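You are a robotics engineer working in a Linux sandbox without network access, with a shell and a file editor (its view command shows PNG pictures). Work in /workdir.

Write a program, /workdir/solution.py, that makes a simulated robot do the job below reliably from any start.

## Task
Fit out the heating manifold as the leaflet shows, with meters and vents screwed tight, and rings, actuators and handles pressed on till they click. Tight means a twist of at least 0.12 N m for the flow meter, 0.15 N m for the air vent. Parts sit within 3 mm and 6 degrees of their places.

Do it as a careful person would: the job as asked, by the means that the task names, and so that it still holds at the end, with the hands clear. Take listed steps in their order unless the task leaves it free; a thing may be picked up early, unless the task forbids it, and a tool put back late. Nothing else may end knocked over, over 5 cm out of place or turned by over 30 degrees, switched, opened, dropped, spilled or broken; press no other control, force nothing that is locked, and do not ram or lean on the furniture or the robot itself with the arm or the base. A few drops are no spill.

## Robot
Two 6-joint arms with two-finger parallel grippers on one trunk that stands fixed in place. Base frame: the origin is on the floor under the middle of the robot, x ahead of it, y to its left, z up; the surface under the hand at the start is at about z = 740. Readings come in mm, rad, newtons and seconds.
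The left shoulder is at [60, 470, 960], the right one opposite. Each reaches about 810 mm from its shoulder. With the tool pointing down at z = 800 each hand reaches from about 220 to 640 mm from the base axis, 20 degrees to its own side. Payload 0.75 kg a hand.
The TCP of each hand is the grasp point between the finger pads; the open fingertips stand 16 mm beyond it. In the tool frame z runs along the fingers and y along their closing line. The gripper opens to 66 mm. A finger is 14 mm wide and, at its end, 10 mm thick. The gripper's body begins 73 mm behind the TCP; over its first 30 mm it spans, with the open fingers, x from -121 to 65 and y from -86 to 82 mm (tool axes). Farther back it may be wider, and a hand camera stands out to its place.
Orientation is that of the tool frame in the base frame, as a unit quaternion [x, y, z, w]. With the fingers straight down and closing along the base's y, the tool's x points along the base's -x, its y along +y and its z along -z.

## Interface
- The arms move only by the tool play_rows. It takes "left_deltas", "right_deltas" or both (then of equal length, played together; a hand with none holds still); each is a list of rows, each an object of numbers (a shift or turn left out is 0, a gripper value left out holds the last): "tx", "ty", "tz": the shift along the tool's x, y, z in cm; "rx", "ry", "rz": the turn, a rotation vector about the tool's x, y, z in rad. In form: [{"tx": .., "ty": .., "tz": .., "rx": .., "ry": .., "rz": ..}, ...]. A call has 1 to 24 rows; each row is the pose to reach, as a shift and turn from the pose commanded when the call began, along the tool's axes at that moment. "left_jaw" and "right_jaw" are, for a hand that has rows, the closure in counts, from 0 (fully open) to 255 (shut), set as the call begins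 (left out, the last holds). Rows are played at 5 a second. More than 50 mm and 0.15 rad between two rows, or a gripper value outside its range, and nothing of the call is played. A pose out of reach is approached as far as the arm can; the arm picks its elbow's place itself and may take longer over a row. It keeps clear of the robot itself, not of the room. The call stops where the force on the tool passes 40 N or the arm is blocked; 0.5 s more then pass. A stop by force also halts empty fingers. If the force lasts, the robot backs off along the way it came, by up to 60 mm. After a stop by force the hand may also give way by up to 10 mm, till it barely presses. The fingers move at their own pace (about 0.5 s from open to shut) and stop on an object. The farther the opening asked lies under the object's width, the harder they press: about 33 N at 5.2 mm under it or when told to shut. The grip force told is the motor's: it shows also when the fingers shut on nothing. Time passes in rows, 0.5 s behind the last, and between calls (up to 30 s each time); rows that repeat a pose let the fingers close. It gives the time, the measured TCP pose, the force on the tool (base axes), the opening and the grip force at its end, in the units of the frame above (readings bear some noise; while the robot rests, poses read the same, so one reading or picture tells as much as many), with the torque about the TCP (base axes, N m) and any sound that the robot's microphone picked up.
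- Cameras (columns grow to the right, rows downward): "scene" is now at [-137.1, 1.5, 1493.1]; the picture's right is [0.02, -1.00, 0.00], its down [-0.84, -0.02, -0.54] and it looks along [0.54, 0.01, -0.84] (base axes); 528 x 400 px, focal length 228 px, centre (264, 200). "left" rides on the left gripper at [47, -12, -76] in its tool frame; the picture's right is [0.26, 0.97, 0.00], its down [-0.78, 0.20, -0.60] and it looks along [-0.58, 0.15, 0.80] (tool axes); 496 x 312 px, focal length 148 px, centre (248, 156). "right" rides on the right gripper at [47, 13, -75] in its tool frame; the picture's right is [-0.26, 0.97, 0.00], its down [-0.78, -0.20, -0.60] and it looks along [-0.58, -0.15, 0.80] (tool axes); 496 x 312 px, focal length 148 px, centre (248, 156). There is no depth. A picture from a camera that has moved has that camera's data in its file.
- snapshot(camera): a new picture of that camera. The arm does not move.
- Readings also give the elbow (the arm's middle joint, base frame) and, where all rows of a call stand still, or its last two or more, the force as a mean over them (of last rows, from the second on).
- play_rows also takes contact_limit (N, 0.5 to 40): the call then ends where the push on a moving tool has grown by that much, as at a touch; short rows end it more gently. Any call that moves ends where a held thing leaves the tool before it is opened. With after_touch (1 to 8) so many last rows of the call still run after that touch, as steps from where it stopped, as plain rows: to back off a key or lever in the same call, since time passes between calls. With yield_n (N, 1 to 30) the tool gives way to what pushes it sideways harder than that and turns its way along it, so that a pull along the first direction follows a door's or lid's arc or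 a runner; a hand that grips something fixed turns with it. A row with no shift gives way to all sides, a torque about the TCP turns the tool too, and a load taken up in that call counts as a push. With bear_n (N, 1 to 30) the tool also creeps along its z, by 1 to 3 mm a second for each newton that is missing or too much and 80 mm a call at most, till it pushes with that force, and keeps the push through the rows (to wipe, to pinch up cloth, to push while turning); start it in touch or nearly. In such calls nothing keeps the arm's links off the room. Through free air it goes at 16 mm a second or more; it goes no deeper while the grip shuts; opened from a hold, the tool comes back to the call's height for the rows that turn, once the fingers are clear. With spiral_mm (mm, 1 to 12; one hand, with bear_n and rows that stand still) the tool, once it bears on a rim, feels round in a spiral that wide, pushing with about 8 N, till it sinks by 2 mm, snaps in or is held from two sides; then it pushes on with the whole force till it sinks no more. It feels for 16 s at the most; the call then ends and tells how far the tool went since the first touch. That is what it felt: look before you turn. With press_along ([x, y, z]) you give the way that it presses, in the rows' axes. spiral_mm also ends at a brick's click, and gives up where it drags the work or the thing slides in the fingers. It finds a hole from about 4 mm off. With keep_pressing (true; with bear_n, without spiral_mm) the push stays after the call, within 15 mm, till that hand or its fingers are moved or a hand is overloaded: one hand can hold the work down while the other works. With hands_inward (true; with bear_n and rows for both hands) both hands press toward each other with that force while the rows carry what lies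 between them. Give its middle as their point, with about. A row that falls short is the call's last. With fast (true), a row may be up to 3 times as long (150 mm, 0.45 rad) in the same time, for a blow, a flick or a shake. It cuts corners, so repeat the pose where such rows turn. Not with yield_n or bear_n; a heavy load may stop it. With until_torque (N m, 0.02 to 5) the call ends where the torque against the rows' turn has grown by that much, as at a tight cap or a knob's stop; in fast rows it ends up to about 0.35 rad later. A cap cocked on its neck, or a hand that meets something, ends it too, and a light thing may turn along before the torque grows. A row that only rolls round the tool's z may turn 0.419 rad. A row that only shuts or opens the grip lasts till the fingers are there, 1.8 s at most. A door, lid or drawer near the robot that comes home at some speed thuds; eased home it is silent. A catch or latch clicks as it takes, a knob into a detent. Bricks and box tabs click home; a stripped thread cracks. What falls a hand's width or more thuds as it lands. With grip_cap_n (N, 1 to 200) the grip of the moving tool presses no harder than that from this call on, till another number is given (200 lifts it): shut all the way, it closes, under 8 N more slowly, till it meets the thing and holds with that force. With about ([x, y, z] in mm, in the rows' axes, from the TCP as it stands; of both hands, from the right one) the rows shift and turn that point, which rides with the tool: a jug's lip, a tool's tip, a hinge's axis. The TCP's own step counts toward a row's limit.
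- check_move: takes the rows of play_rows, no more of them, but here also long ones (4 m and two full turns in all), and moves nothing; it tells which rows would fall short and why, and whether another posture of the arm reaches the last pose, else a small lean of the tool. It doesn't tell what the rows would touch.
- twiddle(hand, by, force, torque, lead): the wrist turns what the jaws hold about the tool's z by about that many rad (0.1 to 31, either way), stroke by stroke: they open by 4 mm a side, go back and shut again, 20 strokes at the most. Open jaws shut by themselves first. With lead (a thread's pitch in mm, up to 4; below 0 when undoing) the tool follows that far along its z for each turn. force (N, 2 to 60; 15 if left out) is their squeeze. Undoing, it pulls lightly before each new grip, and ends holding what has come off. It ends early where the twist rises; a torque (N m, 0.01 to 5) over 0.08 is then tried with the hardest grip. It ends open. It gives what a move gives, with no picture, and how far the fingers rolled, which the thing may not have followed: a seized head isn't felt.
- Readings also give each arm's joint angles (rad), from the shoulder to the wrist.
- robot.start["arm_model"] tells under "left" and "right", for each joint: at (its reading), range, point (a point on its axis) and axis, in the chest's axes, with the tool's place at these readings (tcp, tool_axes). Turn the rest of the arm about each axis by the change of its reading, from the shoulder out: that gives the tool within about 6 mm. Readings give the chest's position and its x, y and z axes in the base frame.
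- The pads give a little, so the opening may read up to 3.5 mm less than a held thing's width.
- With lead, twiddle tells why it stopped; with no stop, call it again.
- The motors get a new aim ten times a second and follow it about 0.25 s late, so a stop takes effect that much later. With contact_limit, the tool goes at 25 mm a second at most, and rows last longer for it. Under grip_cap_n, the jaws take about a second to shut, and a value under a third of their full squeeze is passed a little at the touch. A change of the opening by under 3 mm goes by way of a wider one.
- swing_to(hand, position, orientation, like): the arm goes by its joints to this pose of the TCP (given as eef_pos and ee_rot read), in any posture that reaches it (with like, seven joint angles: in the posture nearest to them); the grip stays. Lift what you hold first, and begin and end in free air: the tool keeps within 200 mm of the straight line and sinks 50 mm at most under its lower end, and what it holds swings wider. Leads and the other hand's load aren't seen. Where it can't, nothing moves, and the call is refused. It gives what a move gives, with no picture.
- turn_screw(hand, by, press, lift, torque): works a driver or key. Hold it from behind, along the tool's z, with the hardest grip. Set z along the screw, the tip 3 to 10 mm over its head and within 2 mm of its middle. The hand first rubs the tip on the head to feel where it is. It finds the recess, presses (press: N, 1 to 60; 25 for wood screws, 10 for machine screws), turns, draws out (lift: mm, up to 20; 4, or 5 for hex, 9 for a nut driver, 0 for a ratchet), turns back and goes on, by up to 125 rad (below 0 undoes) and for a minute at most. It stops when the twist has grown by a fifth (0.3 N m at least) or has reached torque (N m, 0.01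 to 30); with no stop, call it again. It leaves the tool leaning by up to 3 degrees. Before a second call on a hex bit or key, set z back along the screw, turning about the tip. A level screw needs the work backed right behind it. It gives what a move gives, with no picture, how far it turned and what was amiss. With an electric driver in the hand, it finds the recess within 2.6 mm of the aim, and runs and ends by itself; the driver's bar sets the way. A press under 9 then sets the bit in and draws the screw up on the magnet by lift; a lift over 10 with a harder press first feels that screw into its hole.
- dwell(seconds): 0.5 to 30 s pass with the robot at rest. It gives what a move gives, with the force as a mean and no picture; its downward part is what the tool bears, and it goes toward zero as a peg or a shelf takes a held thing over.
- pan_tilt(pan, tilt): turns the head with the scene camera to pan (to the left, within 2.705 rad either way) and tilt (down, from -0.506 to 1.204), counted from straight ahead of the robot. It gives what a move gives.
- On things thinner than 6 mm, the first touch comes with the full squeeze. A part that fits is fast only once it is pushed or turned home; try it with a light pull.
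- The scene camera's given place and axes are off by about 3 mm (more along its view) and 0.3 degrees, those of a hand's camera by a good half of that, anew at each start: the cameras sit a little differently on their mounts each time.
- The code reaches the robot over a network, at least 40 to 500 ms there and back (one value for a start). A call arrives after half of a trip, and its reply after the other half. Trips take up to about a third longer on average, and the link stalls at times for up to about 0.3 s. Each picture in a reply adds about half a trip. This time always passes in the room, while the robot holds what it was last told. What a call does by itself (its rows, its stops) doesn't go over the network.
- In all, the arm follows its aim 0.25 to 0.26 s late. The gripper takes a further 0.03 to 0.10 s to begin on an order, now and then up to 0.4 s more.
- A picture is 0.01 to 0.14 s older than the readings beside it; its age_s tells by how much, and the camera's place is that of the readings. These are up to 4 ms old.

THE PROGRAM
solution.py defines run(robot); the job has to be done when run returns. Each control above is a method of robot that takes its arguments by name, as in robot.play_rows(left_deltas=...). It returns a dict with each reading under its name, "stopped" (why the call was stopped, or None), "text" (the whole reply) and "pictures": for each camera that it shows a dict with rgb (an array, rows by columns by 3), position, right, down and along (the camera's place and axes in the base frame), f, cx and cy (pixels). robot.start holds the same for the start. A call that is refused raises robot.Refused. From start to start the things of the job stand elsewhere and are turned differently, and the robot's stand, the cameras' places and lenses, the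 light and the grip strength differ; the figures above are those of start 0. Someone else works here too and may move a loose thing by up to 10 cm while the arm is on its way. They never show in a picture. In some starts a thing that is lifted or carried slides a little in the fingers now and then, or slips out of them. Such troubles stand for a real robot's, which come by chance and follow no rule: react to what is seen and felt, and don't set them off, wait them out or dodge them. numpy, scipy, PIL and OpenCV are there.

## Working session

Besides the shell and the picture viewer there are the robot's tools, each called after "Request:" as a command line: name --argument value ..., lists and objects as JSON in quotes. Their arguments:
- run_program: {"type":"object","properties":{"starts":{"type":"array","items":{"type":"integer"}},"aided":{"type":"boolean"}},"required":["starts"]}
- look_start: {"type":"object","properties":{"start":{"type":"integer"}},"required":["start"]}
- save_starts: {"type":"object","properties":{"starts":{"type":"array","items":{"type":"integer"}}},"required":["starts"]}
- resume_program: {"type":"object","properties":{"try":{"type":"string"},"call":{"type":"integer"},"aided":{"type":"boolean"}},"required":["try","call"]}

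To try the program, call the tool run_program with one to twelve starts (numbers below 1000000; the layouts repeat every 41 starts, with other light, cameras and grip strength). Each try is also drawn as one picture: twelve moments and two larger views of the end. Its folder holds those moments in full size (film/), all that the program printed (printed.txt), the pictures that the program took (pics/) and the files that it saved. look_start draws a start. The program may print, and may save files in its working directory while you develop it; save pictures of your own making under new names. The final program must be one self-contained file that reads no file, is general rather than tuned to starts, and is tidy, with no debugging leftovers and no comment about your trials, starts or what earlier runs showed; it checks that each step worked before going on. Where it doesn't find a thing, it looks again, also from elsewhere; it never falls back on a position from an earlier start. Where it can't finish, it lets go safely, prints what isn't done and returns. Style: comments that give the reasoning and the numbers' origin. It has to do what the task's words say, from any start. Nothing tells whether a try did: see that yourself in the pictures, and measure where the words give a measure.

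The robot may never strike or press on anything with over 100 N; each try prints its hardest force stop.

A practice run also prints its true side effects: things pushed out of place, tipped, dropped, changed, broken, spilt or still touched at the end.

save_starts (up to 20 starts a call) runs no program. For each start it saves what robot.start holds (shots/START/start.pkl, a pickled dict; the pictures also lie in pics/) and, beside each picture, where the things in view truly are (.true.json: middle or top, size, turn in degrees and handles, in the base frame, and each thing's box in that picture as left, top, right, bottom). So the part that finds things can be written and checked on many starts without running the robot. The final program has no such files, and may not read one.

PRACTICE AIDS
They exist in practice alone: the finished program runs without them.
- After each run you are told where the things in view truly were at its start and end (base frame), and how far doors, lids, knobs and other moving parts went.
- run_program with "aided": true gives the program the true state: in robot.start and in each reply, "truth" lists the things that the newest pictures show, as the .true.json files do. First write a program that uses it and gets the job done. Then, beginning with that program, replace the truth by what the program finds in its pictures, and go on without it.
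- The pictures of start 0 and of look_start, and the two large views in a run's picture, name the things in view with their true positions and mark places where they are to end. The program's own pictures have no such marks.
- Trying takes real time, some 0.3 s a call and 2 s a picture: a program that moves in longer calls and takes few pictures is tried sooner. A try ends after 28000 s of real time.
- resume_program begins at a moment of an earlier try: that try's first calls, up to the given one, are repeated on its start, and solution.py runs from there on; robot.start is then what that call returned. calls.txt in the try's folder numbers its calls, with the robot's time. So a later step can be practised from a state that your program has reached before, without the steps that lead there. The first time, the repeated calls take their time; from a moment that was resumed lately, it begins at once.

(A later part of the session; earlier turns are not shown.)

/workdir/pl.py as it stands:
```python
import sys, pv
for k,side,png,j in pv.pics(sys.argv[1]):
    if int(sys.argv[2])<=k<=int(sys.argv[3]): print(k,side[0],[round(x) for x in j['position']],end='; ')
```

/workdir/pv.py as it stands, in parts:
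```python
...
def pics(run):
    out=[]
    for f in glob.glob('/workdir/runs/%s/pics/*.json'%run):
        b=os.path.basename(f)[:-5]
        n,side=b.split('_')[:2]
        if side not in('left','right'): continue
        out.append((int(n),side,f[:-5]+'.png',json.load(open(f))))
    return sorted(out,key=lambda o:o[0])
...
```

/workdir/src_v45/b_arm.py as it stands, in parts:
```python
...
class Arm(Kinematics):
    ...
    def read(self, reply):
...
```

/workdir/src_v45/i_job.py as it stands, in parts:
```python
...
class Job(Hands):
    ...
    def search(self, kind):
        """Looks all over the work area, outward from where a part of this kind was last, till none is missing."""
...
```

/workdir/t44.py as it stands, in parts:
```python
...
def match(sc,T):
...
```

View /workdir/tmp_pv.png

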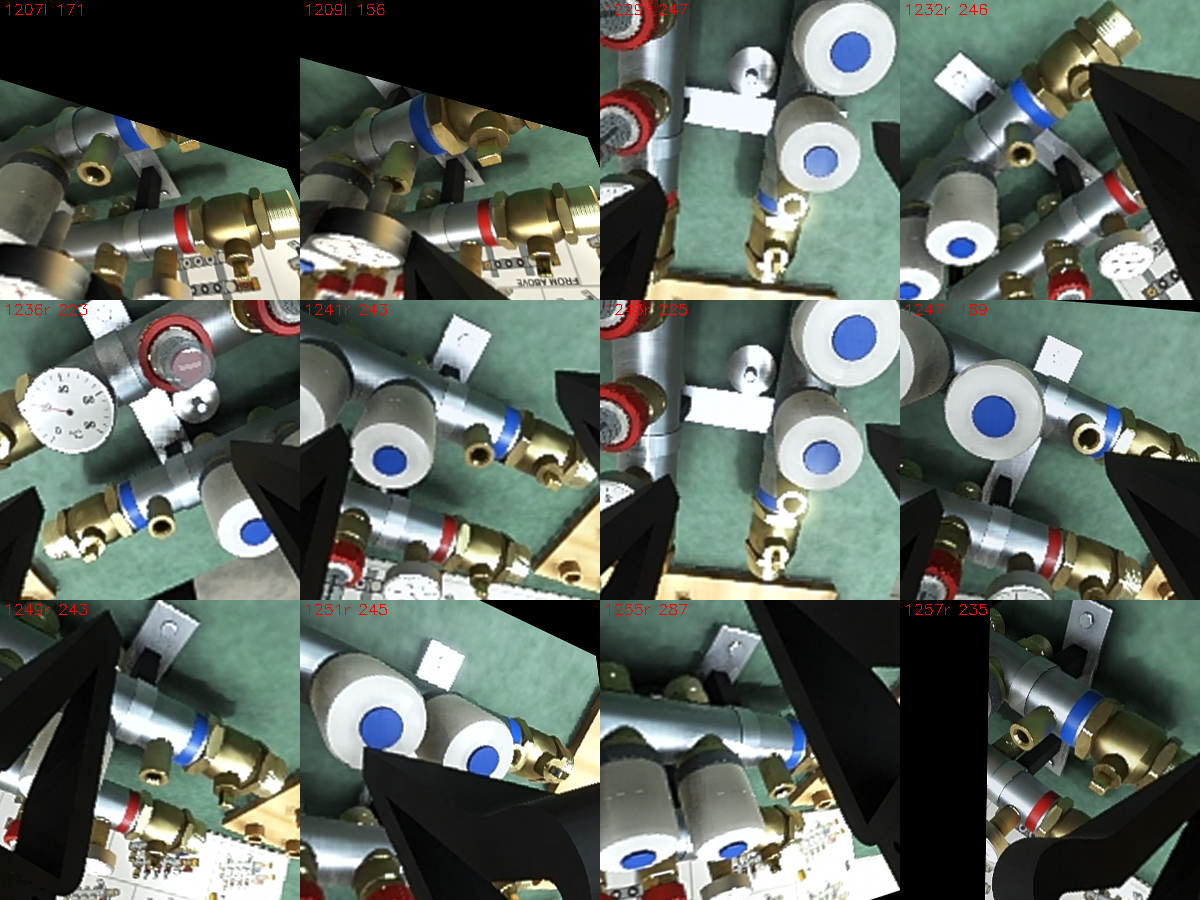

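```bash
cd /workdir; sed -n 1205,1228p runs/045_start1027/calls.txt | tr '\n' ';'; echo; cat runs/04[0-5]_*/printed.txt runs/03[5-9]_*/printed.txt 2>/dev/null | grep -a -o -E "the [a-z ]+ (on the (red|blue) bar at -?[0-9]+ )?(doesn't sit|slipped out|stuck|isn't in the fingers|is upside)" | sed -E 's/ on the (red|blue) bar at -?[0-9]+//' | sort | uniq -c | sort -rn; ls -d runs/04[0-5]_* runs/03[5-9]_* | wc -l; python - <<'E'
import cv2,numpy as np
a=[cv2.resize(cv2.imread('/workdir/runs/045_start1027/pics/%d_left.png'%k),None,fx=1.3,fy=1.3,interpolation=cv2.INTER_CUBIC) for k in (1185,1189,1207,1209)]
cv2.imwrite('/workdir/tmp_a.png',np.vstack([np.hstack(a[:2]),np.hstack(a[2:])]))
E
```

```text
1205 2131.8 s play_rows;1206 2135.1 s play_rows;1207 2135.3 s snapshot;1208 2138.7 s play_rows;1209 2143.8 s play_rows;1210 2144.0 s snapshot;1211 2147.0 s play_rows;1212 2147.1 s snapshot;1213 2149.6 s play_rows;1214 2149.8 s snapshot;1215 2153.4 s play_rows;1216 2153.8 s snapshot;1217 2156.9 s play_rows;1218 2157.0 s snapshot;1219 2159.5 s play_rows;1220 2159.7 s snapshot;1221 2163.3 s play_rows;1222 2163.5 s snapshot;1223 2166.4 s play_rows;1224 2166.6 s snapshot;1225 2169.0 s play_rows;1226 2169.2 s snapshot;1227 2172.8 s play_rows;1228 2173.0 s snapshot;
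     20 the inlet cap slipped out
     16 the inlet cap stuck
      3 the valve insert slipped out
      1 the thermometer doesn't sit
      1 the air vent slipped out
42
```

View /workdir/tmp_a.png

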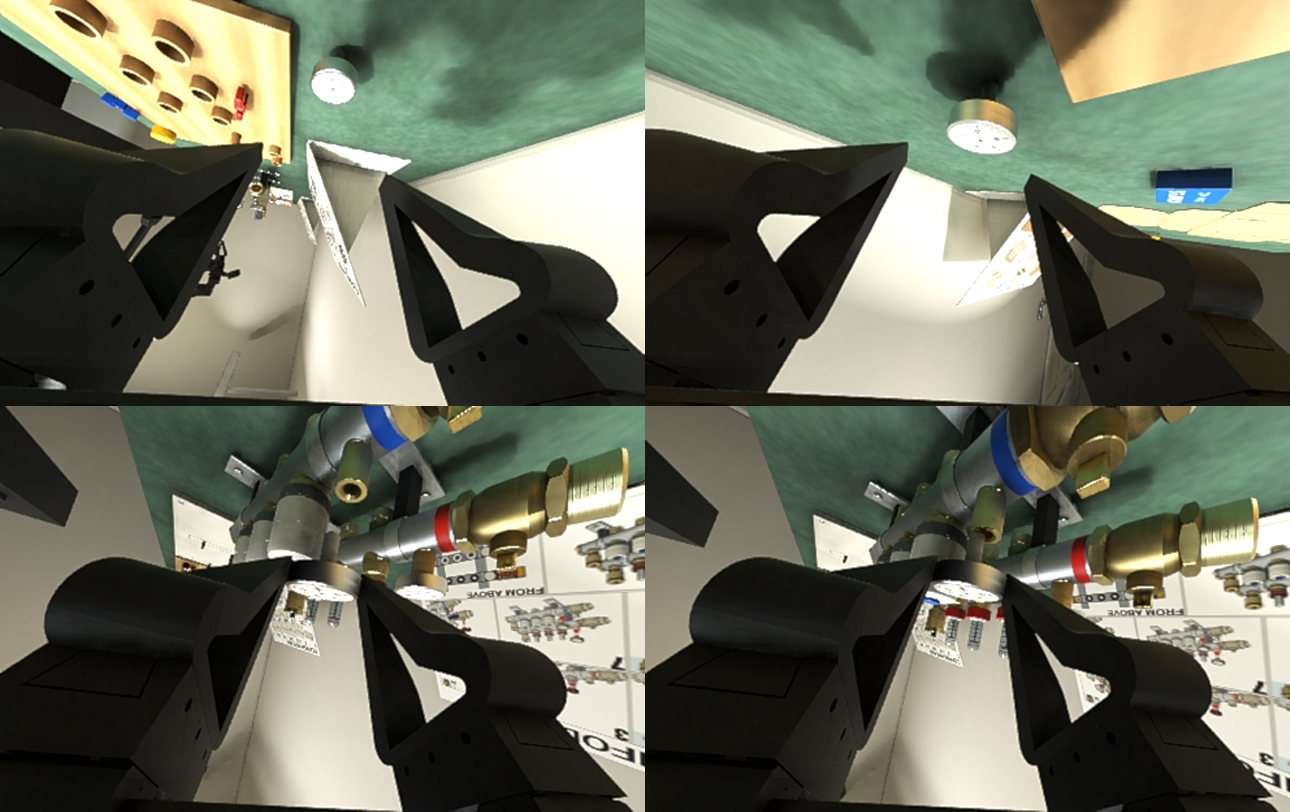

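```bash
cd /workdir; grep -n -B3 -A8 "slipped" runs/045_start1064/printed.txt | cut -c1-130 | head -30; python pl.py 045_start1064 480 720; echo; grep -n "inlet cap" runs/045_start1030/printed.txt | cut -c1-130 | head -8; python pl.py 045_start1030 1280 1500
```

```text
16-valve insert on the blue bar at 50: the left arm goes for the valve insert at [378. 177. 769.]
17-valve insert on the blue bar at 50: the right arm goes for the valve insert at [360.  10. 770.]
18-valve insert on the blue bar at 0: the left arm goes for the valve insert at [309. 259. 755.]
19:the valve insert slipped out
20-looking for a missing valve insert
21-valve insert on the blue bar at 0: the left arm goes for the valve insert at [358. 333. 755.]
22-valve insert on the blue bar at 0: the right arm goes for the valve insert at [360.   6. 770.]
23-valve insert on the blue bar at -50: the left arm goes for the valve insert at [287. 317. 749.]
24:the valve insert slipped out
25-looking for a missing valve insert
26-no valve insert could be got at
27-no valve insert could be got at
28-no valve insert could be got at
29-no valve insert could be got at
30-no valve insert is to be seen, from any of four sides
31-not done: valve insert on the blue bar at -50
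32-not done: actuator on the blue bar at 50
480 l [407, 43, 938]; 489 r [305, -1, 935]; 492 r [316, 42, 867]; 500 r [478, -253, 1025]; 502 r [478, -252, 1015]; 519 r [448, -107, 930]; 522 r [484, -16, 874]; 531 r [303, 77, 945]; 537 r [507, 4, 865]; 550 r [421, -80, 932]; 555 l [314, 77, 950]; 560 r [482, -84, 858]; 571 r [422, -80, 933]; 576 l [312, 74, 951]; 580 r [453, -19, 939]; 582 r [458, -11, 864]; 595 r [513, -213, 1034]; 597 r [512, -214, 1024]; 609 l [335, 209, 938]; 611 l [384, 236, 886]; 621 l [400, 53, 947]; 630 r [302, 3, 929]; 632 r [318, 51, 883]; 642 r [359, -316, 962]; 644 r [358, -316, 949]; 655 r [282, -373, 999]; 658 l [282, 263, 938]; 661 l [346, 282, 875]; 679 l [346, 276, 937]; 682 l [243, 305, 952]; 685 l [225, 271, 948]; 688 l [338, 363, 940]; 691 l [355, 301, 874]; 699 l [340, -6, 950]; 708 r [301, -3, 926]; 710 r [319, 47, 880]; 
34:inlet cap on the red bar at -187: the left arm goes for the inlet cap at [291. -99. 750.]
35:inlet cap on the red bar at -187: the right arm goes for the inlet cap at [376.  34. 773.]
36:inlet cap on the blue bar at -187: the left arm goes for the inlet cap at [406. 133. 765.]
37:the inlet cap slipped out
38:looking for a missing inlet cap
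39:inlet cap on the blue bar at -187: the left arm goes for the inlet cap at [396. 150. 764.]
40:the inlet cap slipped out
41:inlet cap on the blue bar at -187: the left arm goes for the inlet cap at [398. 152. 765.]
1280 r [292, -127, 855]; 1289 r [394, -250, 954]; 1291 r [394, -249, 943]; 1305 r [390, -99, 935]; 1308 r [422, -4, 878]; 1323 r [512, -148, 985]; 1325 r [512, -148, 974]; 1339 l [381, 19, 887]; 1341 l [322, -3, 812]; 1355 l [459, 67, 966]; 1363 r [286, -4, 924]; 1365 r [306, 4, 878]; 1377 r [503, -54, 945]; 1379 r [504, -54, 892]; 1389 r [399, -220, 986]; 1392 l [371, 168, 937]; 1395 l [436, 93, 879]; 1413 l [435, 93, 935]; 1416 l [343, 178, 950]; 1419 l [314, 170, 966]; 1421 l [365, 168, 881]; 1440 l [332, 391, 1062]; 1443 l [506, 218, 1070]; 1445 l [532, 175, 1040]; 1447 l [533, 285, 1028]; 1449 l [383, 167, 1080]; 1451 l [383, 430, 1070]; 1453 l [316, 364, 1035]; 1455 l [402, 152, 1084]; 1457 l [421, 213, 1032]; 1459 l [440, 319, 1050]; 1461 l [394, 196, 1076]; 1463 l [325, 242, 1022]; 1465 l [420, 370, 1051]; 1467 l [362, 375, 1041]; 1469 l [528, 359, 1013]; 1471 l [444, 408, 1042]; 1475 r [369, -513, 1061]; 1477 r [435, -182, 1072]; 1479 r [390, -376, 1004]; 1481 r [371, -121, 1037]; 1483 r [428, -272, 1086]; 1485 r [446, -188, 1038]; 1487 r [339, -1, 1031]; 1490 r [436, -492, 1055]; 1492 r [469, -419, 1065]; 1494 r [334, -237, 1082]; 1496 r [498, -192, 1050]; 1498 r [393, -431, 1050]; 1500 r [501, -215, 1029]; 
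```

```bash
cd /workdir; python pl.py 045_start1064 711 790; cat > mont.py <<'E'
import sys,cv2,glob,numpy as np
run=sys.argv[1]; t=[]
for k in sys.argv[2:]:
    f=glob.glob('/workdir/runs/%s/pics/%03d_*.png'%(run,int(k)))
    im=cv2.imread(f[0]); cv2.putText(im,k,(3,14),0,.5,(0,0,255),1); t.append(im)
while len(t)%3: t.append(0*t[0])
cv2.imwrite('/workdir/tmp_a.png',np.vstack([np.hstack(t[i:i+3]) for i in range(0,len(t),3)]))
E
python mont.py 045_start1030 1392 1395 1413 1416 1419 1421
```

```text
721 r [366, -258, 957]; 723 r [365, -259, 947]; 732 r [288, -336, 997]; 735 l [305, 269, 950]; 738 l [298, 317, 879]; 748 l [299, 319, 966]; 751 l [218, 360, 951]; 754 l [250, 386, 950]; 756 l [261, 275, 950]; 758 l [248, 463, 951]; 760 l [387, 376, 949]; 762 l [395, 257, 950]; 764 l [388, 463, 952]; 766 l [276, 146, 950]; 768 l [256, 532, 951]; 770 l [402, 132, 954]; 772 l [395, 544, 952]; 774 l [526, 367, 955]; 776 l [531, 244, 954]; 778 l [528, 463, 952]; 781 r [264, -110, 943]; 784 l [521, 130, 937]; 787 l [529, 549, 952]; 790 r [390, -97, 943]; 
```

View /workdir/tmp_a.png

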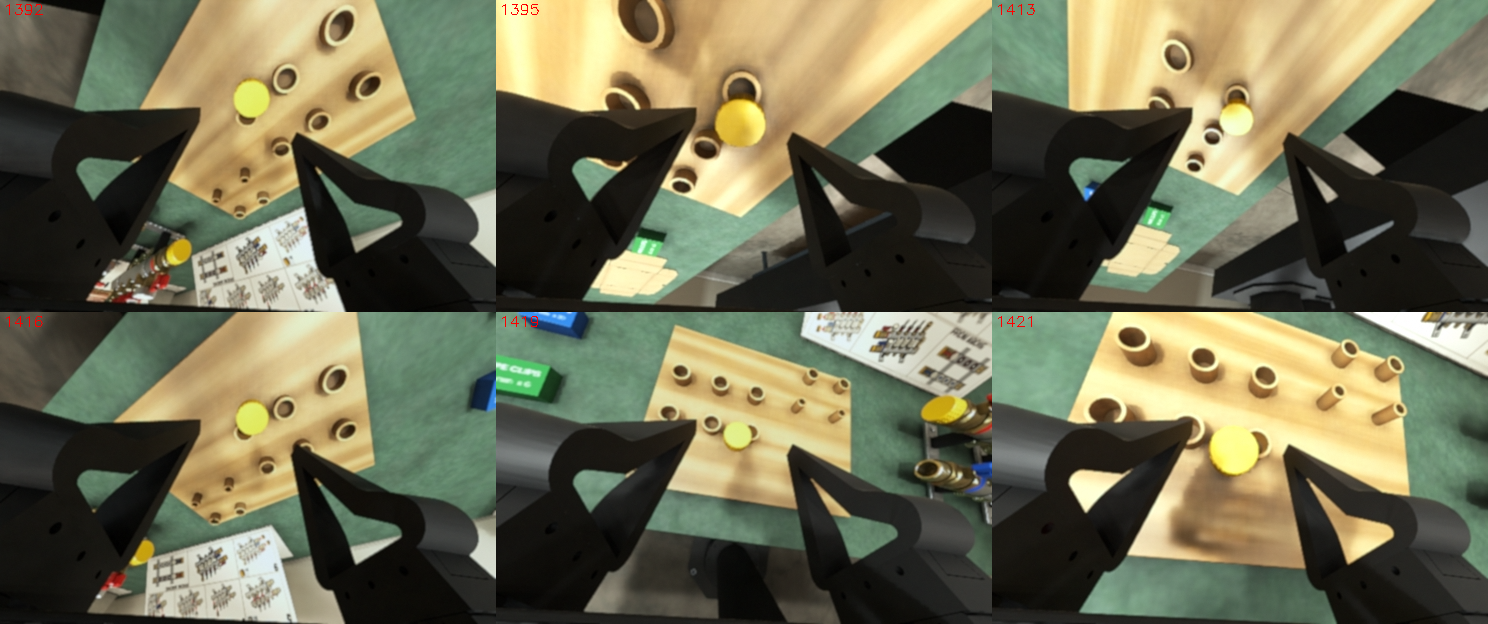

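```bash
cd /workdir; python mont.py 045_start1064 658 661 679 735 738 748; cat exp_hard.py; sed -n 60,140p devrun.py | cut -c1-260
```

```text
import devrun
from devrun import *
class Hard(DevJob):
    def only(s,th):
        sc=s.scene; k=th.kind; others=[t for t in sc.parts(k) if t is not th]; P=sc.parts
        sc.parts=lambda kind=None:[t for t in P(kind) if kind is not k or all(norm(t.middle-o.middle)>25 for o in others)]
        sc.missing=lambda kind:0 if kind is not k or sc.parts(k) or s.seat.filled else 1
    def work(s):
        s.survey(True); sc=s.scene; lay=int(os.getcwd().split('start')[-1])%41; loc=lambda t:apply(inverse(sc.board.pose),[t.middle])[0]
        dnote('wedged',[(t.kind.name,loc(t).round()) for t in sc.parts() if sc.wedged(t)])
        if lay in(5,36): s.seat=sc.seats[-1]; s.only(next(t for t in sc.parts() if sc.wedged(t))); s.complete(s.seat)
        elif lay==33:
            for t in sc.seats[:6]: t.filled=True
            s.seat=sc.seats[8]; s.only(min(sc.parts(INSERT),key=lambda t:t.middle[1])); s.complete(s.seat)
        elif lay==21: s.seat=sc.seats[-4]; s.only(sc.parts(BLUE_HANDLE)[0]); s.complete(s.seat)
        elif lay==14: s.seat=sc.seats[-3]; s.only(sc.parts(RED_HANDLE)[0]); s.complete(s.seat)
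        elif lay==39: s.seat=sc.seats[3]; th=max(sc.parts(RING),key=lambda t:t.middle[0]); s.only(th); s.pick_only(th)
        else:
            th=min(sc.parts(VENT),key=lambda t:norm(t.middle-s.arms[0].shoulder)); s.seat=sc.seats[12]; s.only(th); P=s.planner; g=P.square[VENT]
            for y in (440,460): s.look_over(apply(sc.board.pose,[[170,y,0]])[0],(y-450)/20,110)
            dnote('leaflets',[loc(t).round() for t in sc.things if t.mark in(CORNER,PACK)],[(t.mark,round(t.belief,1)) for t in sc.things if t.mark in(CORNER,PACK)])
            s.pick(P.moving(th)); arm=[a for a in s.arms if a.load][0]
            for x in (170,150,130,110):
                try:
                    rest=sc.board.pose@pose([x,425,VENT.length/2]) if th.axis[2]>.7 else pose(apply(sc.board.pose,[[x,425,15.2]])[0],th.pose[:3,:3])
                    s.set_down(arm,rest); break
                except Trouble as e: dnote(x,e)
            for t in sc.parts(VENT): sc.forget(t)
            s.last_seen[VENT]=th.middle; s.complete(s.seat)
    def pick_only(s,th):
        for i in range(6):
            p=s.planner.next_step(s.seat); dnote(type(p).__name__,p.thing.kind.name,p.thing.middle.round(),p.cost)
            if isinstance(p,Drag): s.drag(p)
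            else:
                s.pick(p); s.put_away(p.arm,p.avoid)
                if p.thing.kind is RING: return
devrun.Practice=Hard
        if S.robot.n>S.limit or s.scene.seats.index(seat)>=S.seats: raise SystemExit
        super().advance(seat,n)
        if seat.done:
            p=s.scene.seat_pose(seat)[:3,3]; t=truth_of(seat.kind,p); dnote('DONE',seat.name,*(((t['centre']-p).round(1),t['tilt']) if t else ()))
    def trace(s,tag,arm,left=None):
        if left is None:
            p=s.scene.seat_pose(arm)[:3,3]; t=truth_of(arm.kind,p); dnote('  ',tag,*(((t['centre']-p).round(1),t['tilt']) if t else ()))
        else: tell('%s left %.1f F %s'%(tag,left,arm.force.round()),arm)
    def survey(s,calibrating):
        if S.resume and calibrating: return restore(s,S.resume)
        if not calibrating: dnote('RESURVEY',s.scene.manifold.missed,s.scene.board.missed)
        super().survey(calibrating); sc=s.scene; pickle.dump([(a.shoulder,a.mount,a.unknowns) for a in s.arms],open('cal.pkl','wb'))
        dnote('board',sc.board.state,'manifold',sc.manifold.state,'edge',sc.table_edge,'parts',[len(sc.parts(k)) for k in KINDS],'weak',[(t.mark,t.middle.round().tolist(),round(t.belief,1)) for t in sc.things if t.belief<2],'corner',[(t.middle.round().tolist()
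    def aim(s,arm,high):
        r=super().aim(arm,high); tell('aim %s marks %d %s'%('' if r else 'UNSEEN',s.scene.manifold.agreeing,s.scene.manifold.state*[1,1,57.3]),arm); return r
    def let_go(s,arm,o): tell('release',arm); super().let_go(arm,o)
def go(robot,resume=None,limit=4000,seats=99,cheat=False,practice=False):
    t0=time.time(); robot=S.robot=Rec(robot); S.resume,S.limit,S.seats=resume,limit,seats; T=robot.truth or []
    S.board=next((t['centre'] for t in T if t['name']=='manifold kit board'),None); S.leaflet=next((t for t in T if t['name']=='manifold leaflet'),None)
    if resume: robot.start['pictures']=None; init=Arm.__init__
    if cheat: Eyes.propose=truth_propose
    try:
        if resume:
            def arm_init(a,r,side): a.robot,a.side,a.jaw,a.load,a.clicked=r,side,0,None,False; Kinematics.__init__(a,side,[0,0,0],np.eye(4))
            Arm.__init__=arm_init
        job=S.job=(Practice if practice else DevJob)(robot)
        if not resume:
            if T: robot.pan_tilt(pan=2.5,tilt=0.0); robot.snapshot(camera='scene')
            robot.pan_tilt(pan=-.35,tilt=.8)
            if cheat and (S.board is None or S.leaflet is None):
                for t in json_truth(): S.board=t['centre'] if t['name']=='manifold kit board' else S.board; S.leaflet=t if t['name']=='manifold leaflet' else S.leaflet
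        job.work(); job.withdraw()
    except SystemExit: pass
    except NotFound as e: dnote(e); job.withdraw()
    except Exception: log(traceback.format_exc())
    dnote('END real %.0f s; not done:'%(time.time()-t0),[s.name for s in S.job.scene.seats if not s.done][:2])
def json_truth():
    s=int(os.getcwd().split('start')[-1]); s=100+(s-100)%41; D=pickle.load(open('/workdir/data/A%d.pkl'%s,'rb')); return D['first']+[t for v in D['views'] for t in v['truth']]
class Practice(DevJob):
    W=np.array([1.2,.7,1.8,3,1.2,2.6,.5,.5,1.8])
    def shuffle(s,rng):
        sc,P=s.scene,s.planner; T=[t for t in sc.parts() if t.belief>1]
        w=np.array([s.W[t.mark]*(.25 if t.axis[2]<-.7 else 1.5 if t.axis[2]<.7 else 1) for t in T]); th=T[rng.choice(len(T),p=w/w.sum())]; kind=th.kind
        g=P.square[kind]; c,F=P.takings(th,g); c=c+g['cost']
        if not np.isfinite(c).any(): return
        lean=np.arccos(-(F@g['tool'])[...,2,2].clip(-1,1)); want=rng.choice([90,115,180],p=[.4,.3,.3] if th.axis[2]>.7 else [.1,.1,.8] if kind in(ACTUATOR,THERMOMETER,CAP,INSERT,BLUE_HANDLE,RED_HANDLE) else [.6,.4,0])
        b=np.unravel_index((c*.5-(4*g['tool'][:,2,2] if want>100 else 1.5*np.nan_to_num(lean))+rng.uniform(0,1.2,c.shape)).argmin(),c.shape); arm=s.arms[b[0]]
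        dnote('shuffle',kind.name,th.middle.round(),'tilt %.0f'%(angle(th.axis,EZ)/DEG)); P.setbacks=[]; s.pick(Plan(0,th,arm,g[b[1]],F[b])); load=arm.load
        v=arm.look(); load.observe(sc.eyes,v); H=Heights(sc.solids())
        for rep in range(4):
            spot=apply(sc.board.pose,[[rng.uniform(-130,120),rng.uniform(-190,230),0]])[0]
            tools=np.array([pointing_down(spot,rng.uniform(0,7),rng.uniform(0,1.05)**.5*heading(np.array(rng.uniform(0,7)))) for _ in range(500)]); tools[:,:2,3]+=rng.normal(0,40,(500,2))
            pts=np.concatenate([apply(tools@load.pose,kind.points),finger_points(tools,load.width+8)],1); tools=shifted(tools,(2.5-H.gap(pts,1))[:,None]*EZ); part=tools@load.pose
            high=apply(part,kind.points)[...,2].min(1)-754; cost=P.rate([arm],H,tools,load.width,eased=1)[0]*.15+np.abs(np.arccos(part[:,2,2].clip(-1,1))/DEG-want)/20+np.maximum(high-12,0)/12+9*(part[:,0,3]<sc.table_edge+70)
            if cost.min()<7: break
        else: return s.put_away(arm)
        s.travel(arm,tools[cost.argmin()]); p=arm.tool@load.pose; t=truth_of(kind,p[:3,3]); a=p[:3,2]; tilt=angle(a,EZ)/DEG
        with open('hints.pkl','ab') as f: pickle.dump(dict(call=S.robot.n,k=kind.index,pose=p,tilt=tilt,truth=t),f)
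        s.let_go(arm,min(66,load.width+16)); s.rise(arm); y=rng.uniform(0,7)
        for j in range(3): s.look_over(p[:3,3]*[1,1,0]+760*EZ,(y+2.1*j+np.pi)%(2*np.pi)-np.pi,rng.uniform(0,110),arm if norm(arm.shoulder-p[:3,3])<680 else None)
        t=truth_of(kind,p[:3,3]); u=min(sc.parts(kind),key=lambda u:norm(u.middle-p[:3,3]),default=None)
        dnote('   lies',kind.name,'want',want,'let go at %.0f'%tilt,'true',t and t['tilt'],*(('seen %.0f'%(angle(u.axis,EZ)/DEG),'off %.0f'%norm(u.middle-t['centre']),'turned %.0f'%(angle(u.axis*[1,1,0],a*[1,1,0])/DEG)) if u and t else ()))
    def work(s):
        s.survey(True); rng=np.random.default_rng(int(os.getcwd().split('start')[-1]))
        for seat in s.scene.seats:
            if seat.kind is CAP:
                s.ATTEMPTS=4; s.complete(seat)
        for seat in s.scene.seats:
            if seat.filled: seat.filled=seat.done=False; s.scene.expect(CAP,s.scene.seat_pose(seat),5)
        for i in range(200):
            if S.robot.n>S.limit: break
            try:
                try: s.shuffle(rng)
                except s.troubles as e: dnote(e); s.recover()
            except s.troubles as e: dnote(e)
```

View /workdir/tmp_a.png

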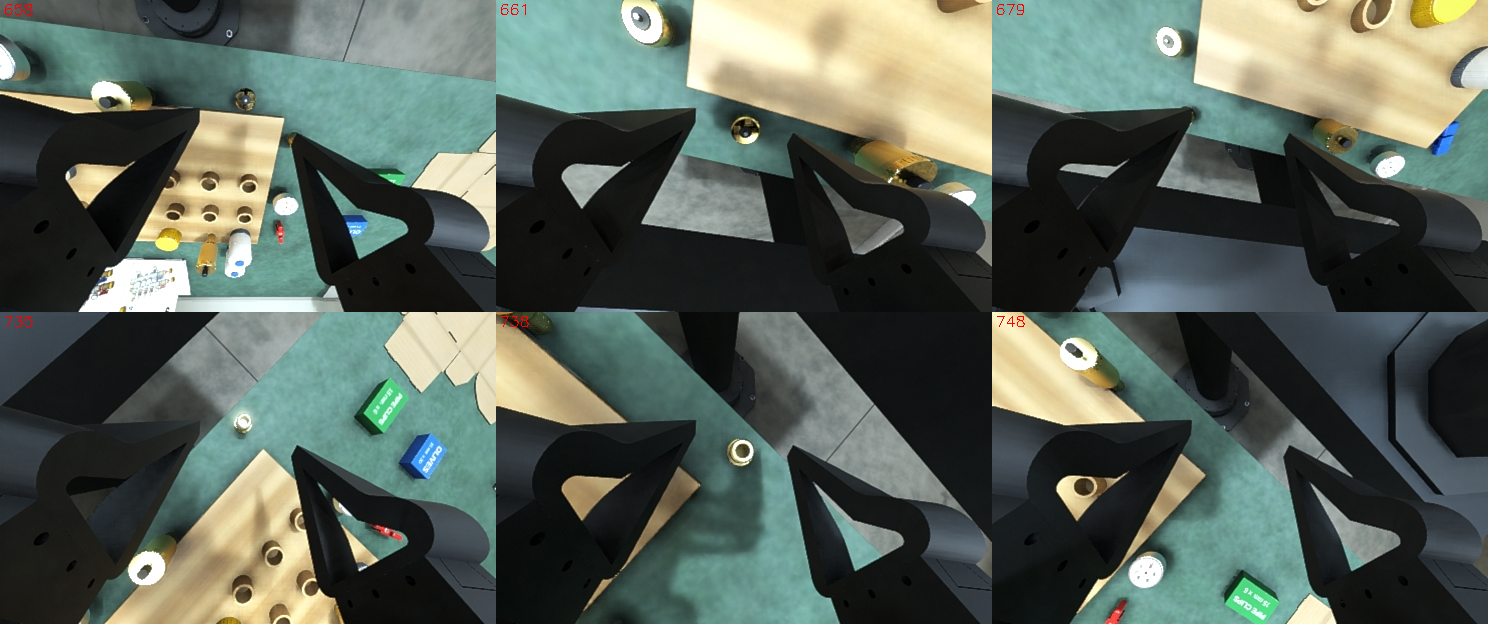

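```bash
cd /workdir; python - <<'E'
import pv
for run,lo,hi in(('045_start1064',661,679),('045_start1064',738,748),('045_start1047',942,955),('045_start1030',1395,1413),('045_start1030',1421,1440),('045_start1027',1209,1227)):
    C=[l.split() for l in open('/workdir/runs/%s/calls.txt'%run) if l[0].isdigit()]
    sn=[i for i,c in enumerate(C) if c[-1]=='snapshot']; P=[p[0] for p in pv.pics(run) if p[0]>0]
    a,b=sn[P.index(lo)],sn[P.index(hi)]
    print(run,len(sn),len(P),C[a][0],' '.join('%.1f'%(float(C[i+1][1])-float(C[i][1])) for i in range(a,b)))
E
sed -n 179,312p src/b_arm.py | cut -c1-190 | grep -v '^\s*$'; grep -a -h -B4 "slipped out" runs/04[0-2]_*/log.txt | cut -c1-170 | head -70
```

```text
045_start1064 249 249 605 1.4 1.2 1.2 1.1 1.2 1.8 1.2 1.2 1.2 1.2 1.0 1.6 0.9 0.9 0.9 1.8 1.6 0.1
045_start1064 249 249 680 1.3 1.8 1.2 1.2 1.0 1.6 2.4 1.0 1.6 0.0
045_start1047 278 278 879 1.8 1.4 1.5 1.5 2.1 1.5 1.4 2.2 1.9 2.8 1.2 1.9 0.4
045_start1030 280 280 1325 1.3 1.1 1.2 1.2 1.2 1.8 1.1 1.5 1.6 2.2 2.2 2.2 1.0 1.0 0.8 1.8 1.6 0.1
045_start1030 280 280 1351 1.3 1.2 1.2 1.5 1.2 1.2 1.2 1.2 1.1 1.2 1.2 1.2 1.9 1.5 1.0 0.8 1.7 4.5 0.0
045_start1027 296 296 1142 1.6 1.3 1.3 1.3 1.3 1.3 1.3 1.3 1.2 2.1 17.2 0.9 1.1 1.7 5.5 2.8 3.5 0.2
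class Arm(Kinematics):
    """Moves one arm to true poses, making up for its sag and friction."""
    def __init__(self, robot, side):
        chest = np.array(robot.start["chest position"]).round()
        super().__init__(side, chest + robot.start["arm_model"][side]["point"][1],
                         inverse(given_tool(robot.start, side)) @ given_camera(robot.start["pictures"][side]))
        self.robot, self.side = robot, side
        self.jaw, self.load, self.clicked = 0, None, False
        self.read(robot.start)
        self.forget_command()
    def read(self, reply):
        self.reply = reply
        self.stopped = reply.get("stopped") or ("out of reach" if "out of reach" in reply["text"] else None)
        self.listen(reply)
        self.opening = reply[self.side + "_width"]
        self.force = np.array(reply[self.side + "_ft_force"])
        self.moment = np.array(reply[self.side + "_moment"])
        self.q = self.sharpen(np.array(reply[self.side + "_joint angles"])[MOVING_JOINTS], given_tool(reply, self.side))
        return reply
    def listen(self, reply):
        """A catch snaps or clicks as it takes, and pops as it lets go."""
        for sound in re.findall(r"\b(snap|click|pop)\b", reply["text"].partition("heard")[2]):
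            self.clicked = sound != "pop"
    @property
    def tool(self):
        return self.true(self.q)
    def forget_command(self):
        """After a stop the command is unknown; take the one that would hold the arm where it is."""
        command = self.q - self.sag(self.q)
        # A too straight elbow is bent in such a way that the hand stays about where it is.
        command += max(JOINT_LOW[2] - 0.04 - command[2], 0) * np.array([0, -0.5, 1, 0, -0.5, 0])
        self.command, self.command_known = np.clip(command, JOINT_LOW - 0.04, JOINT_HIGH + 0.015), False
    def look(self):
        reply = self.robot.snapshot(camera=self.side)
        self.listen(reply)
        return View(self, reply["pictures"][self.side])
    def restate_command(self):
        """Rows count from the last command, so an unknown one is first replaced by the only absolute order there is."""
        if self.command_known:
            return
        t = self.nominal(self.command)
        self.read(self.robot.swing_to(hand=self.side, position=t[:3, 3].tolist(),
                                      orientation=Rotation.from_matrix(t[:3, :3]).as_quat().tolist(),
                                      like=np.insert(self.command, 2, 0).tolist()))
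        self.command_known = not self.stopped
    def rows(self, commands, pace=0.13, **options):
        """Plays joint commands, in rows of at most 45 mm and pace rad; returns why it was stopped, or None."""
        for _ in range(2):      # even steps of the joints are uneven for the tool, so a second round is needed
            commands = np.vstack([self.command, commands])
            distances, rotations = apart(self.nominal(commands[:-1]), self.nominal(commands[1:]))
            counts = np.maximum(distances / 46, rotations / pace).astype(int) + 1
            commands = np.vstack([np.linspace(a, b, count + 1)[1:] for a, b, count in zip(commands, commands[1:], counts)])
        per_call = min(24, int(3 / pace))     # a call's whole turn stays under half a turn
        for first in range(0, len(commands), per_call):
            batch = commands[first:first + per_call]
            rows = [dict(zip(("tx", "ty", "tz", "rx", "ry", "rz"), (*(t[:3, 3] / 10).tolist(), *rotvec(t[:3, :3]).tolist())))
                    for t in inverse(self.nominal(self.command)) @ self.nominal(batch)]
            self.read(self.robot.play_rows(**{self.side + "_deltas": rows, self.side + "_jaw": self.jaw}, **options))
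            self.command = batch[-1]
            if self.stopped or "bear_n" in options:
                self.forget_command()
                break
        return self.stopped
    def follow(self, path, **options):
        """Takes the joints through a path of readings; returns why it was stopped, or None."""
        self.restate_command()
        path = np.asarray(path)
        lead = STICTION * np.tanh(np.diff(np.vstack([self.q, path]), axis=0) / 0.001)
        commands = path - self.sag(path) + lead
        # The arm creeps on for most of a second; the last command is held, so that readings and pictures show it at rest.
        return self.rows(np.vstack([commands, commands[-1], commands[-1]]), **options)
    def line(self, goal, step=25.0):
        """Joint readings on the straight way to a pose, at most step mm and 0.1 rad apart."""
        distance, rotation = apart(self.tool, goal)
        count = max(1, int(np.ceil(max(distance / step, rotation / 0.1))))
        path = self.joints(between(self.tool, goal, np.arange(1, count + 1) / count))
        if not np.all(np.abs(np.diff(np.vstack([self.q, path]), axis=0)) < 0.6):
            raise Trouble("a pose is out of reach")
        return path
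    def move(self, goal, step=25.0, **options):
        return self.follow(self.line(goal, step), **options)
    def edge(self, goal, step=25.0):
        """A short move. A joint that already leans the right way keeps its lead, so the errors of SAG drop out."""
        self.restate_command()
        path = self.line(goal, step)
        short, slack = path[-1] - self.q, self.command + self.sag(self.q) - self.q
        lead = np.sign(short) * np.clip(np.sign(short) * slack, 0.9 * STICTION, 1.5 * STICTION + 0.005)
        commands = np.where(np.abs(short) > 7e-4, path - self.sag(path) + lead, self.command)
        return self.rows(np.vstack([commands, commands[-1], commands[-1]]))
    def settle(self, goal, along, tolerance=0.6, leeway=1.4):
        """Nudges the tool till it is within a tolerance of a line through the goal, and within a leeway along it.
        The joints stick and slip by a millimetre or two, so that may take several goes.
        """
        for nudge in range(8):
            miss, eased = self.tool[:3, 3] - goal[:3, 3], max(1, nudge / 4)
            level = abs(miss @ along) < leeway * eased
            if level and norm(np.cross(miss, along)) < tolerance * eased and apart(self.tool, goal)[1] < 0.014 * eased:
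                return
            if norm(self.force) > 17:      # more than friction explains: it bears on something
                return
            if self.edge(shifted(goal, level * (miss @ along) * along)):
                raise Trouble("a nudge was stopped: %s" % self.stopped)
    def roll(self, by, pace, **options):
        """Turns the tool about its z and leaves the other joints' commands alone; returns how far it went."""
        self.restate_command()
        before = self.q[5]
        self.rows(self.command + by * self.sign * np.eye(6)[5], pace, **options)
        return (self.q[5] - before) * self.sign
    def stay(self, count=1, **options):
        return self.rows(np.tile(self.command, (count, 1)), **options)
    def aim_jaws(self, opening):
        """Sets the opening that the fingers take during the next rows."""
        self.jaw = int(round(np.clip(255 * (1 - opening / FULL_OPENING), 0, 255)))
    def grip(self, opening):
        self.aim_jaws(opening)
        self.stay()
[68 p9 t222 c3]    tug 6 left 0.0 F [ 2.  0. -4.] w 37.2 slid [-1.3  1.6] 0.3 true-est [-5.8  3.  -3.7] tilt 2 22
[75 p10 t229 c3]    tug 7 left 0.0 F [ 2. -1. -5.] w 36.4 slid [-1.1  2.7] 3.5 true-est [-6.9  2.8 -3. ] tilt 2 24
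[83 p11 t238 c4]    tug 8 left 0.0 F [ 1. -2. -5.] w 35.9 slid [-1.2  2.9] 3.1 true-est [-6.6  3.  -2.4] tilt 2 25
[96 p12 t254 c4]    tug 9 left 0.0 F [ 1. -1. -5.] w 35.7 slid [-2.7  4.5] 2.3 true-est [-6.9  3.8 -3. ] tilt 2 26
[101 p12 t261 c4] the inlet cap slipped out
--
[0 p0 t129 c2] inlet cap on the blue bar at -187: the left arm goes for the inlet cap at [470. 228. 764.]
[16 p2 t162 c3] the inlet cap slipped out
--
[832 p98 t1371 c20]    tug 68 left 0.0 F [0. 1. 4.] w 37.9 slid [0. 0.] 0.0 true-est [-2.6  3.9 -6.3] tilt 9 14
[832 p98 t1371 c20]    release w 37.9 slid [0. 0.] 0.0 true-est [-2.6  3.9 -6.3] tilt 9 14
[842 p99 t1386 c20]    tug 69 left 0.0 F [ 1. -1.  1.] w 0.0 slid [0. 0.] 0.0 true-est [ -4.9  14.4 -13.4] tilt 7 10
[842 p99 t1386 c20]    release w 0.0 slid [0. 0.] 0.0 true-est [ -4.9  14.4 -13.4] tilt 7 10
[851 p100 t1400 c21] the inlet cap slipped out
--
[921 p128 t1533 c26]    tug 0 left 0.0 F [-3. -1.  5.] w 37.4 slid [0. 0.] 0.0 true-est [-3.3  3.6 -0.2] tilt 6 6
[921 p128 t1533 c26]    release w 37.4 slid [0. 0.] 0.0 true-est [-3.3  3.6 -0.2] tilt 6 6
[938 p129 t1557 c26]    tug 1 left 0.0 F [ 2.  1. -2.] w 37.3 slid [0. 0.] 0.0 true-est [-3.7  4.9 -8.3] tilt 4 7
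[938 p129 t1557 c26]    release w 37.3 slid [0. 0.] 0.0 true-est [-3.7  4.9 -8.3] tilt 4 7
[954 p130 t1578 c26] the inlet cap slipped out
--
[1017 p138 t1677 c28]    tug 3 left 0.0 F [-0.  2. -4.] w 37.8 slid [0. 0.] 0.0 true-est [-3.4  4.8 -3. ] tilt 5 1
[1017 p138 t1677 c28]    release w 37.8 slid [0. 0.] 0.0 true-est [-3.4  4.8 -3. ] tilt 5 1
[1028 p139 t1694 c29]    tug 4 left 0.0 F [-1.  1. -6.] w 37.9 slid [0. 0.] 0.0 true-est [-3.7  4.  -2.8] tilt 7 2
[1028 p139 t1694 c29]    release w 37.9 slid [0. 0.] 0.0 true-est [-3.7  4.  -2.8] tilt 7 2
[1040 p140 t1711 c29] the inlet cap slipped out
--
[1071 p148 t1785 c31]    tug 0 left 0.0 F [2. 1. 3.] w 38.0 slid [0. 0.] 0.0 true-est [-3.8  3.1 -2.1] tilt 6 6
[1071 p148 t1785 c31]    release w 38.0 slid [0. 0.] 0.0 true-est [-3.8  3.1 -2.1] tilt 6 6
[1082 p149 t1801 c32]    tug 1 left 0.0 F [-2. -1. -4.] w 38.1 slid [0. 0.] 0.0 true-est [-2.9  2.9 -2.5] tilt 7 9
[1082 p149 t1801 c32]    release w 38.1 slid [0. 0.] 0.0 true-est [-2.9  2.9 -2.5] tilt 7 9
[1092 p150 t1815 c32] the inlet cap slipped out
[1097 p151 t1820 c32] looking for a red handle
[1126 p163 t1880 c35] inlet cap on the blue bar at -187: the left arm goes for the inlet cap at [463. 261. 795.]
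[1140 p165 t1910 c36]    tug 0 left 0.0 F [2. 1. 0.] w 37.9 slid [0. 0.] 0.0 true-est [-4.8  2.7 -4.7] tilt 7 7
[1140 p165 t1910 c36]    release w 37.9 slid [0. 0.] 0.0 true-est [-4.8  2.7 -4.7] tilt 7 7
[1153 p166 t1928 c36] the inlet cap slipped out
--
[319 p51 t600 c42] DONE flow meter on the red bar at 0 [ 0.1 -0.8  0. ] 0
[319 p51 t600 c44] flow meter on the red bar at -50: the left arm goes for the flow meter at [635. 223. 751.]
[346 p54 t649 c45]    release w 17.3 slid [-0.4  0.3] 5.4 true-est [ 0.1 -1.1 -0.4] tilt 100 95
[348 p54 t652 c45] flow meter on the red bar at -50: the right arm goes for the flow meter at [416.  94. 766.]
[365 p56 t681 c45] the flow meter slipped out
--
[916 p123 t1873 c63]    push 14 left -0.2 F [-5. -2. 14.] w 38.6 slid [-0.2  0. ] 0.5 true-est [ 2.9 -1.1  0.2] tilt 0 0
[916 p123 t1873 c63]    release w 38.6 slid [-0.2  0. ] 0.5 true-est [ 2.9 -1.1  0.2] tilt 0 0
[919 p123 t1877 c63] DONE actuator on the blue bar at -50 [ 2.9 -1.   0. ] 0
[919 p123 t1877 c66] air vent on the red bar at 100: the left arm goes for the air vent at [544. 318. 773.]
[935 p125 t1915 c66] the air vent slipped out
--
[616 p91 t1192 c54] DONE valve insert on the blue bar at 0 [-5.1  0.8  0. ] 0
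[616 p91 t1192 c56] valve insert on the blue bar at -50: the left arm goes for the valve insert at [296. -45. 752.]
[635 p94 t1232 c56]    release w 21.6 slid [ 0.1 -0.9] 2.5 true-est [-3.3  0.7 -1.2] tilt 81 81
[637 p94 t1235 c57] valve insert on the blue bar at -50: the left arm goes for the valve insert at [472. 346. 752.]
[648 p96 t1259 c57] the valve insert slipped out
--
[842 p113 t1558 c57] DONE actuator on the blue bar at 50 [8.1 4.1 0. ] 0
[842 p113 t1558 c58] actuator on the blue bar at 0: the left arm goes for the actuator at [461. 289. 766.]
[862 p116 t1600 c59]    release w 38.5 slid [ 0.  -0.1] 0.3 true-est [5.6 5.  0.2] tilt 0 0
[864 p116 t1602 c60] actuator on the blue bar at 0: the right arm goes for the actuator at [420.  -6. 780.]
[885 p118 t1642 c60] the actuator slipped out
--
[922 p124 t1700 c62]    push 14 left 0.1 F [-6. -1. 15.] w 38.1 slid [-0.3  0.1] 0.5 true-est [ 7.8  3.6 -0.1] tilt 0 0
[922 p124 t1700 c62]    release w 38.1 slid [-0.3  0.1] 0.5 true-est [ 7.8  3.6 -0.1] tilt 0 0
[925 p124 t1704 c62] DONE actuator on the blue bar at 0 [7.8 4.6 0. ] 0
[925 p124 t1704 c63] actuator on the blue bar at -50: the right arm goes for the actuator at [598.  28. 780.]
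[935 p126 t1725 c63] the actuator slipped out
--
[454 p71 t809 c42]    push 14 left -0.7 F [-5. -3. 17.] w 29.2 slid [0.8 0.2] 0.3 true-est [-2.3  3.7  0.7] tilt 0 1
[454 p71 t809 c42]    release w 29.2 slid [0.8 0.2] 0.3 true-est [-2.3  3.7  0.7] tilt 0 1
```

```bash
cd /workdir; python - <<'E'
import glob,re,collections
st=collections.defaultdict(lambda:[0,0,0,0]); bad=[]
for f in sorted(glob.glob('runs/03[0-9]_*/log.txt')+glob.glob('runs/04[0-2]_*/log.txt')):
    L=open(f,errors='ignore').read().split('\n'); cur=None
    for l in L:
        m=re.search(r'\] (.+?) on the (red|blue) bar at (-?\d+): the (left|right) arm goes for the (.+) at',l)
        if m: cur=dict(k=m[1],side=m[4],fit=0,sp=0,bar=m[2]); continue
        if not cur: continue
        key=(cur['k'],cur['side'])
        if re.search(r'\]    over',l) and not cur['fit']: cur['fit']=1; st[key][0]+=1
        if ']    spiral' in l and not cur['sp']: cur['sp']=1; st[key][1]+=1
        if cur['fit'] and re.search(r'stuck|doesn.t sit|slipped|in the way',l): st[key][2]+=1; bad.append((f[5:18],cur['side'],cur['bar'],l[l.index(']')+2:][:70]))
for k in sorted(st): print(k,st[k][:3])
for b in bad[-40:]: print(*b)
E
grep -a -h "arm goes" runs/045_*/printed.txt | awk '{print}' | python -c "
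import sys,re,collections
L=[re.match(r'(.+?) on the (\w+) bar at (-?\d+): the (\w+) arm',l).groups() for l in sys.stdin]
c=collections.Counter((a[0],a[3]) for a,b in zip(L,L[1:]+[('',)*4]) if a[:3]!=b[:3]); print(sorted(c.items()))"
```

```text
('actuator', 'right') [86, 2, 0]
('air vent', 'right') [56, 9, 5]
('blue handle', 'left') [2, 2, 0]
('blue handle', 'right') [23, 2, 0]
('flow meter', 'right') [110, 27, 4]
('inlet cap', 'left') [54, 7, 22]
('inlet cap', 'right') [31, 1, 6]
('lock ring', 'right') [113, 10, 25]
('red handle', 'right') [25, 5, 0]
('thermometer', 'left') [11, 10, 2]
('thermometer', 'right') [40, 8, 1]
('valve insert', 'right') [92, 2, 0]
033_start175/ left blue the inlet cap on the blue bar at -187 stuck 17 mm short
033_start175/ left blue the inlet cap on the blue bar at -187 stuck 17 mm short
033_start175/ left blue the inlet cap on the blue bar at -187 stuck 17 mm short
033_start270/ left blue the valve insert slipped out
034_start134/ left red the inlet cap on the red bar at -187 stuck 4 mm short
034_start134/ left red the inlet cap on the red bar at -187 stuck 14 mm short
034_start135/ right red the air vent on the red bar at 100 stuck 10 mm short
034_start135/ right red the air vent on the red bar at 100 stuck 11 mm short
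034_start175/ right red the lock ring on the red bar at -50 stuck -2 mm short
034_start175/ right red the lock ring on the red bar at -50 stuck -3 mm short
034_start175/ right red the lock ring on the red bar at -50 stuck -2 mm short
034_start175/ right red the lock ring on the red bar at -50 stuck -2 mm short
034_start175/ right red the lock ring on the red bar at -50 stuck -3 mm short
034_start175/ right red the lock ring on the red bar at -50 stuck -2 mm short
034_start175/ right red the lock ring on the red bar at -50 stuck -5 mm short
034_start175/ right red the lock ring on the red bar at -50 stuck -10 mm short
034_start175/ right red the lock ring on the red bar at -50 stuck -6 mm short
034_start175/ right red the lock ring on the red bar at -50 stuck -8 mm short
034_start175/ right red the lock ring on the red bar at -50 stuck -1 mm short
034_start175/ right red the lock ring on the red bar at -50 stuck -1 mm short
034_start175/ right red the lock ring slipped out
034_start175/ right red the lock ring on the red bar at -50 stuck -2 mm short
034_start175/ right red the lock ring on the red bar at -50 stuck -2 mm short
034_start175/ right red the lock ring on the red bar at -50 stuck -3 mm short
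034_start175/ right red the lock ring on the red bar at -50 stuck -3 mm short
034_start175/ right red the lock ring on the red bar at -50 stuck -6 mm short
034_start175/ right red the lock ring on the red bar at -50 stuck -11 mm short
034_start175/ right red the lock ring on the red bar at -50 stuck -2 mm short
034_start175/ right red the lock ring on the red bar at -50 stuck -2 mm short
034_start175/ right red the lock ring on the red bar at -50 stuck -2 mm short
034_start175/ right red the lock ring on the red bar at -50 stuck -2 mm short
034_start175/ right red the lock ring on the red bar at -50 stuck -9 mm short
034_start175/ right red the lock ring on the red bar at -50 stuck -10 mm short
034_start228/ right red the air vent on the red bar at 100 stuck 9 mm short
034_start229/ right red the thermometer on the red bar at -100 stuck 15 mm short
034_start229/ left blue the thermometer on the blue bar at -100 stuck 20 mm short
042_start358/ right red the flow meter on the red bar at -50 stuck 9 mm short
042_start358/ left blue the thermometer on the blue bar at -100 stuck 5 mm short
042_start363/ right red the air vent on the red bar at 100 stuck 10 mm short
042_start365/ left red the inlet cap on the red bar at -187 stuck 11 mm short
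[(('actuator', 'right'), 33), (('air vent', 'left'), 1), (('air vent', 'right'), 21), (('blue handle', 'left'), 2), (('blue handle', 'right'), 7), (('flow meter', 'right'), 36), (('inlet cap', 'left'), 5), (('inlet cap', 'right'), 13), (('lock ring', 'right'), 36), (('red handle', 'right'), 9), (('thermometer', 'left'), 3), (('thermometer', 'right'), 17), (('valve insert', 'left'), 1), (('valve insert', 'right'), 35)]
```

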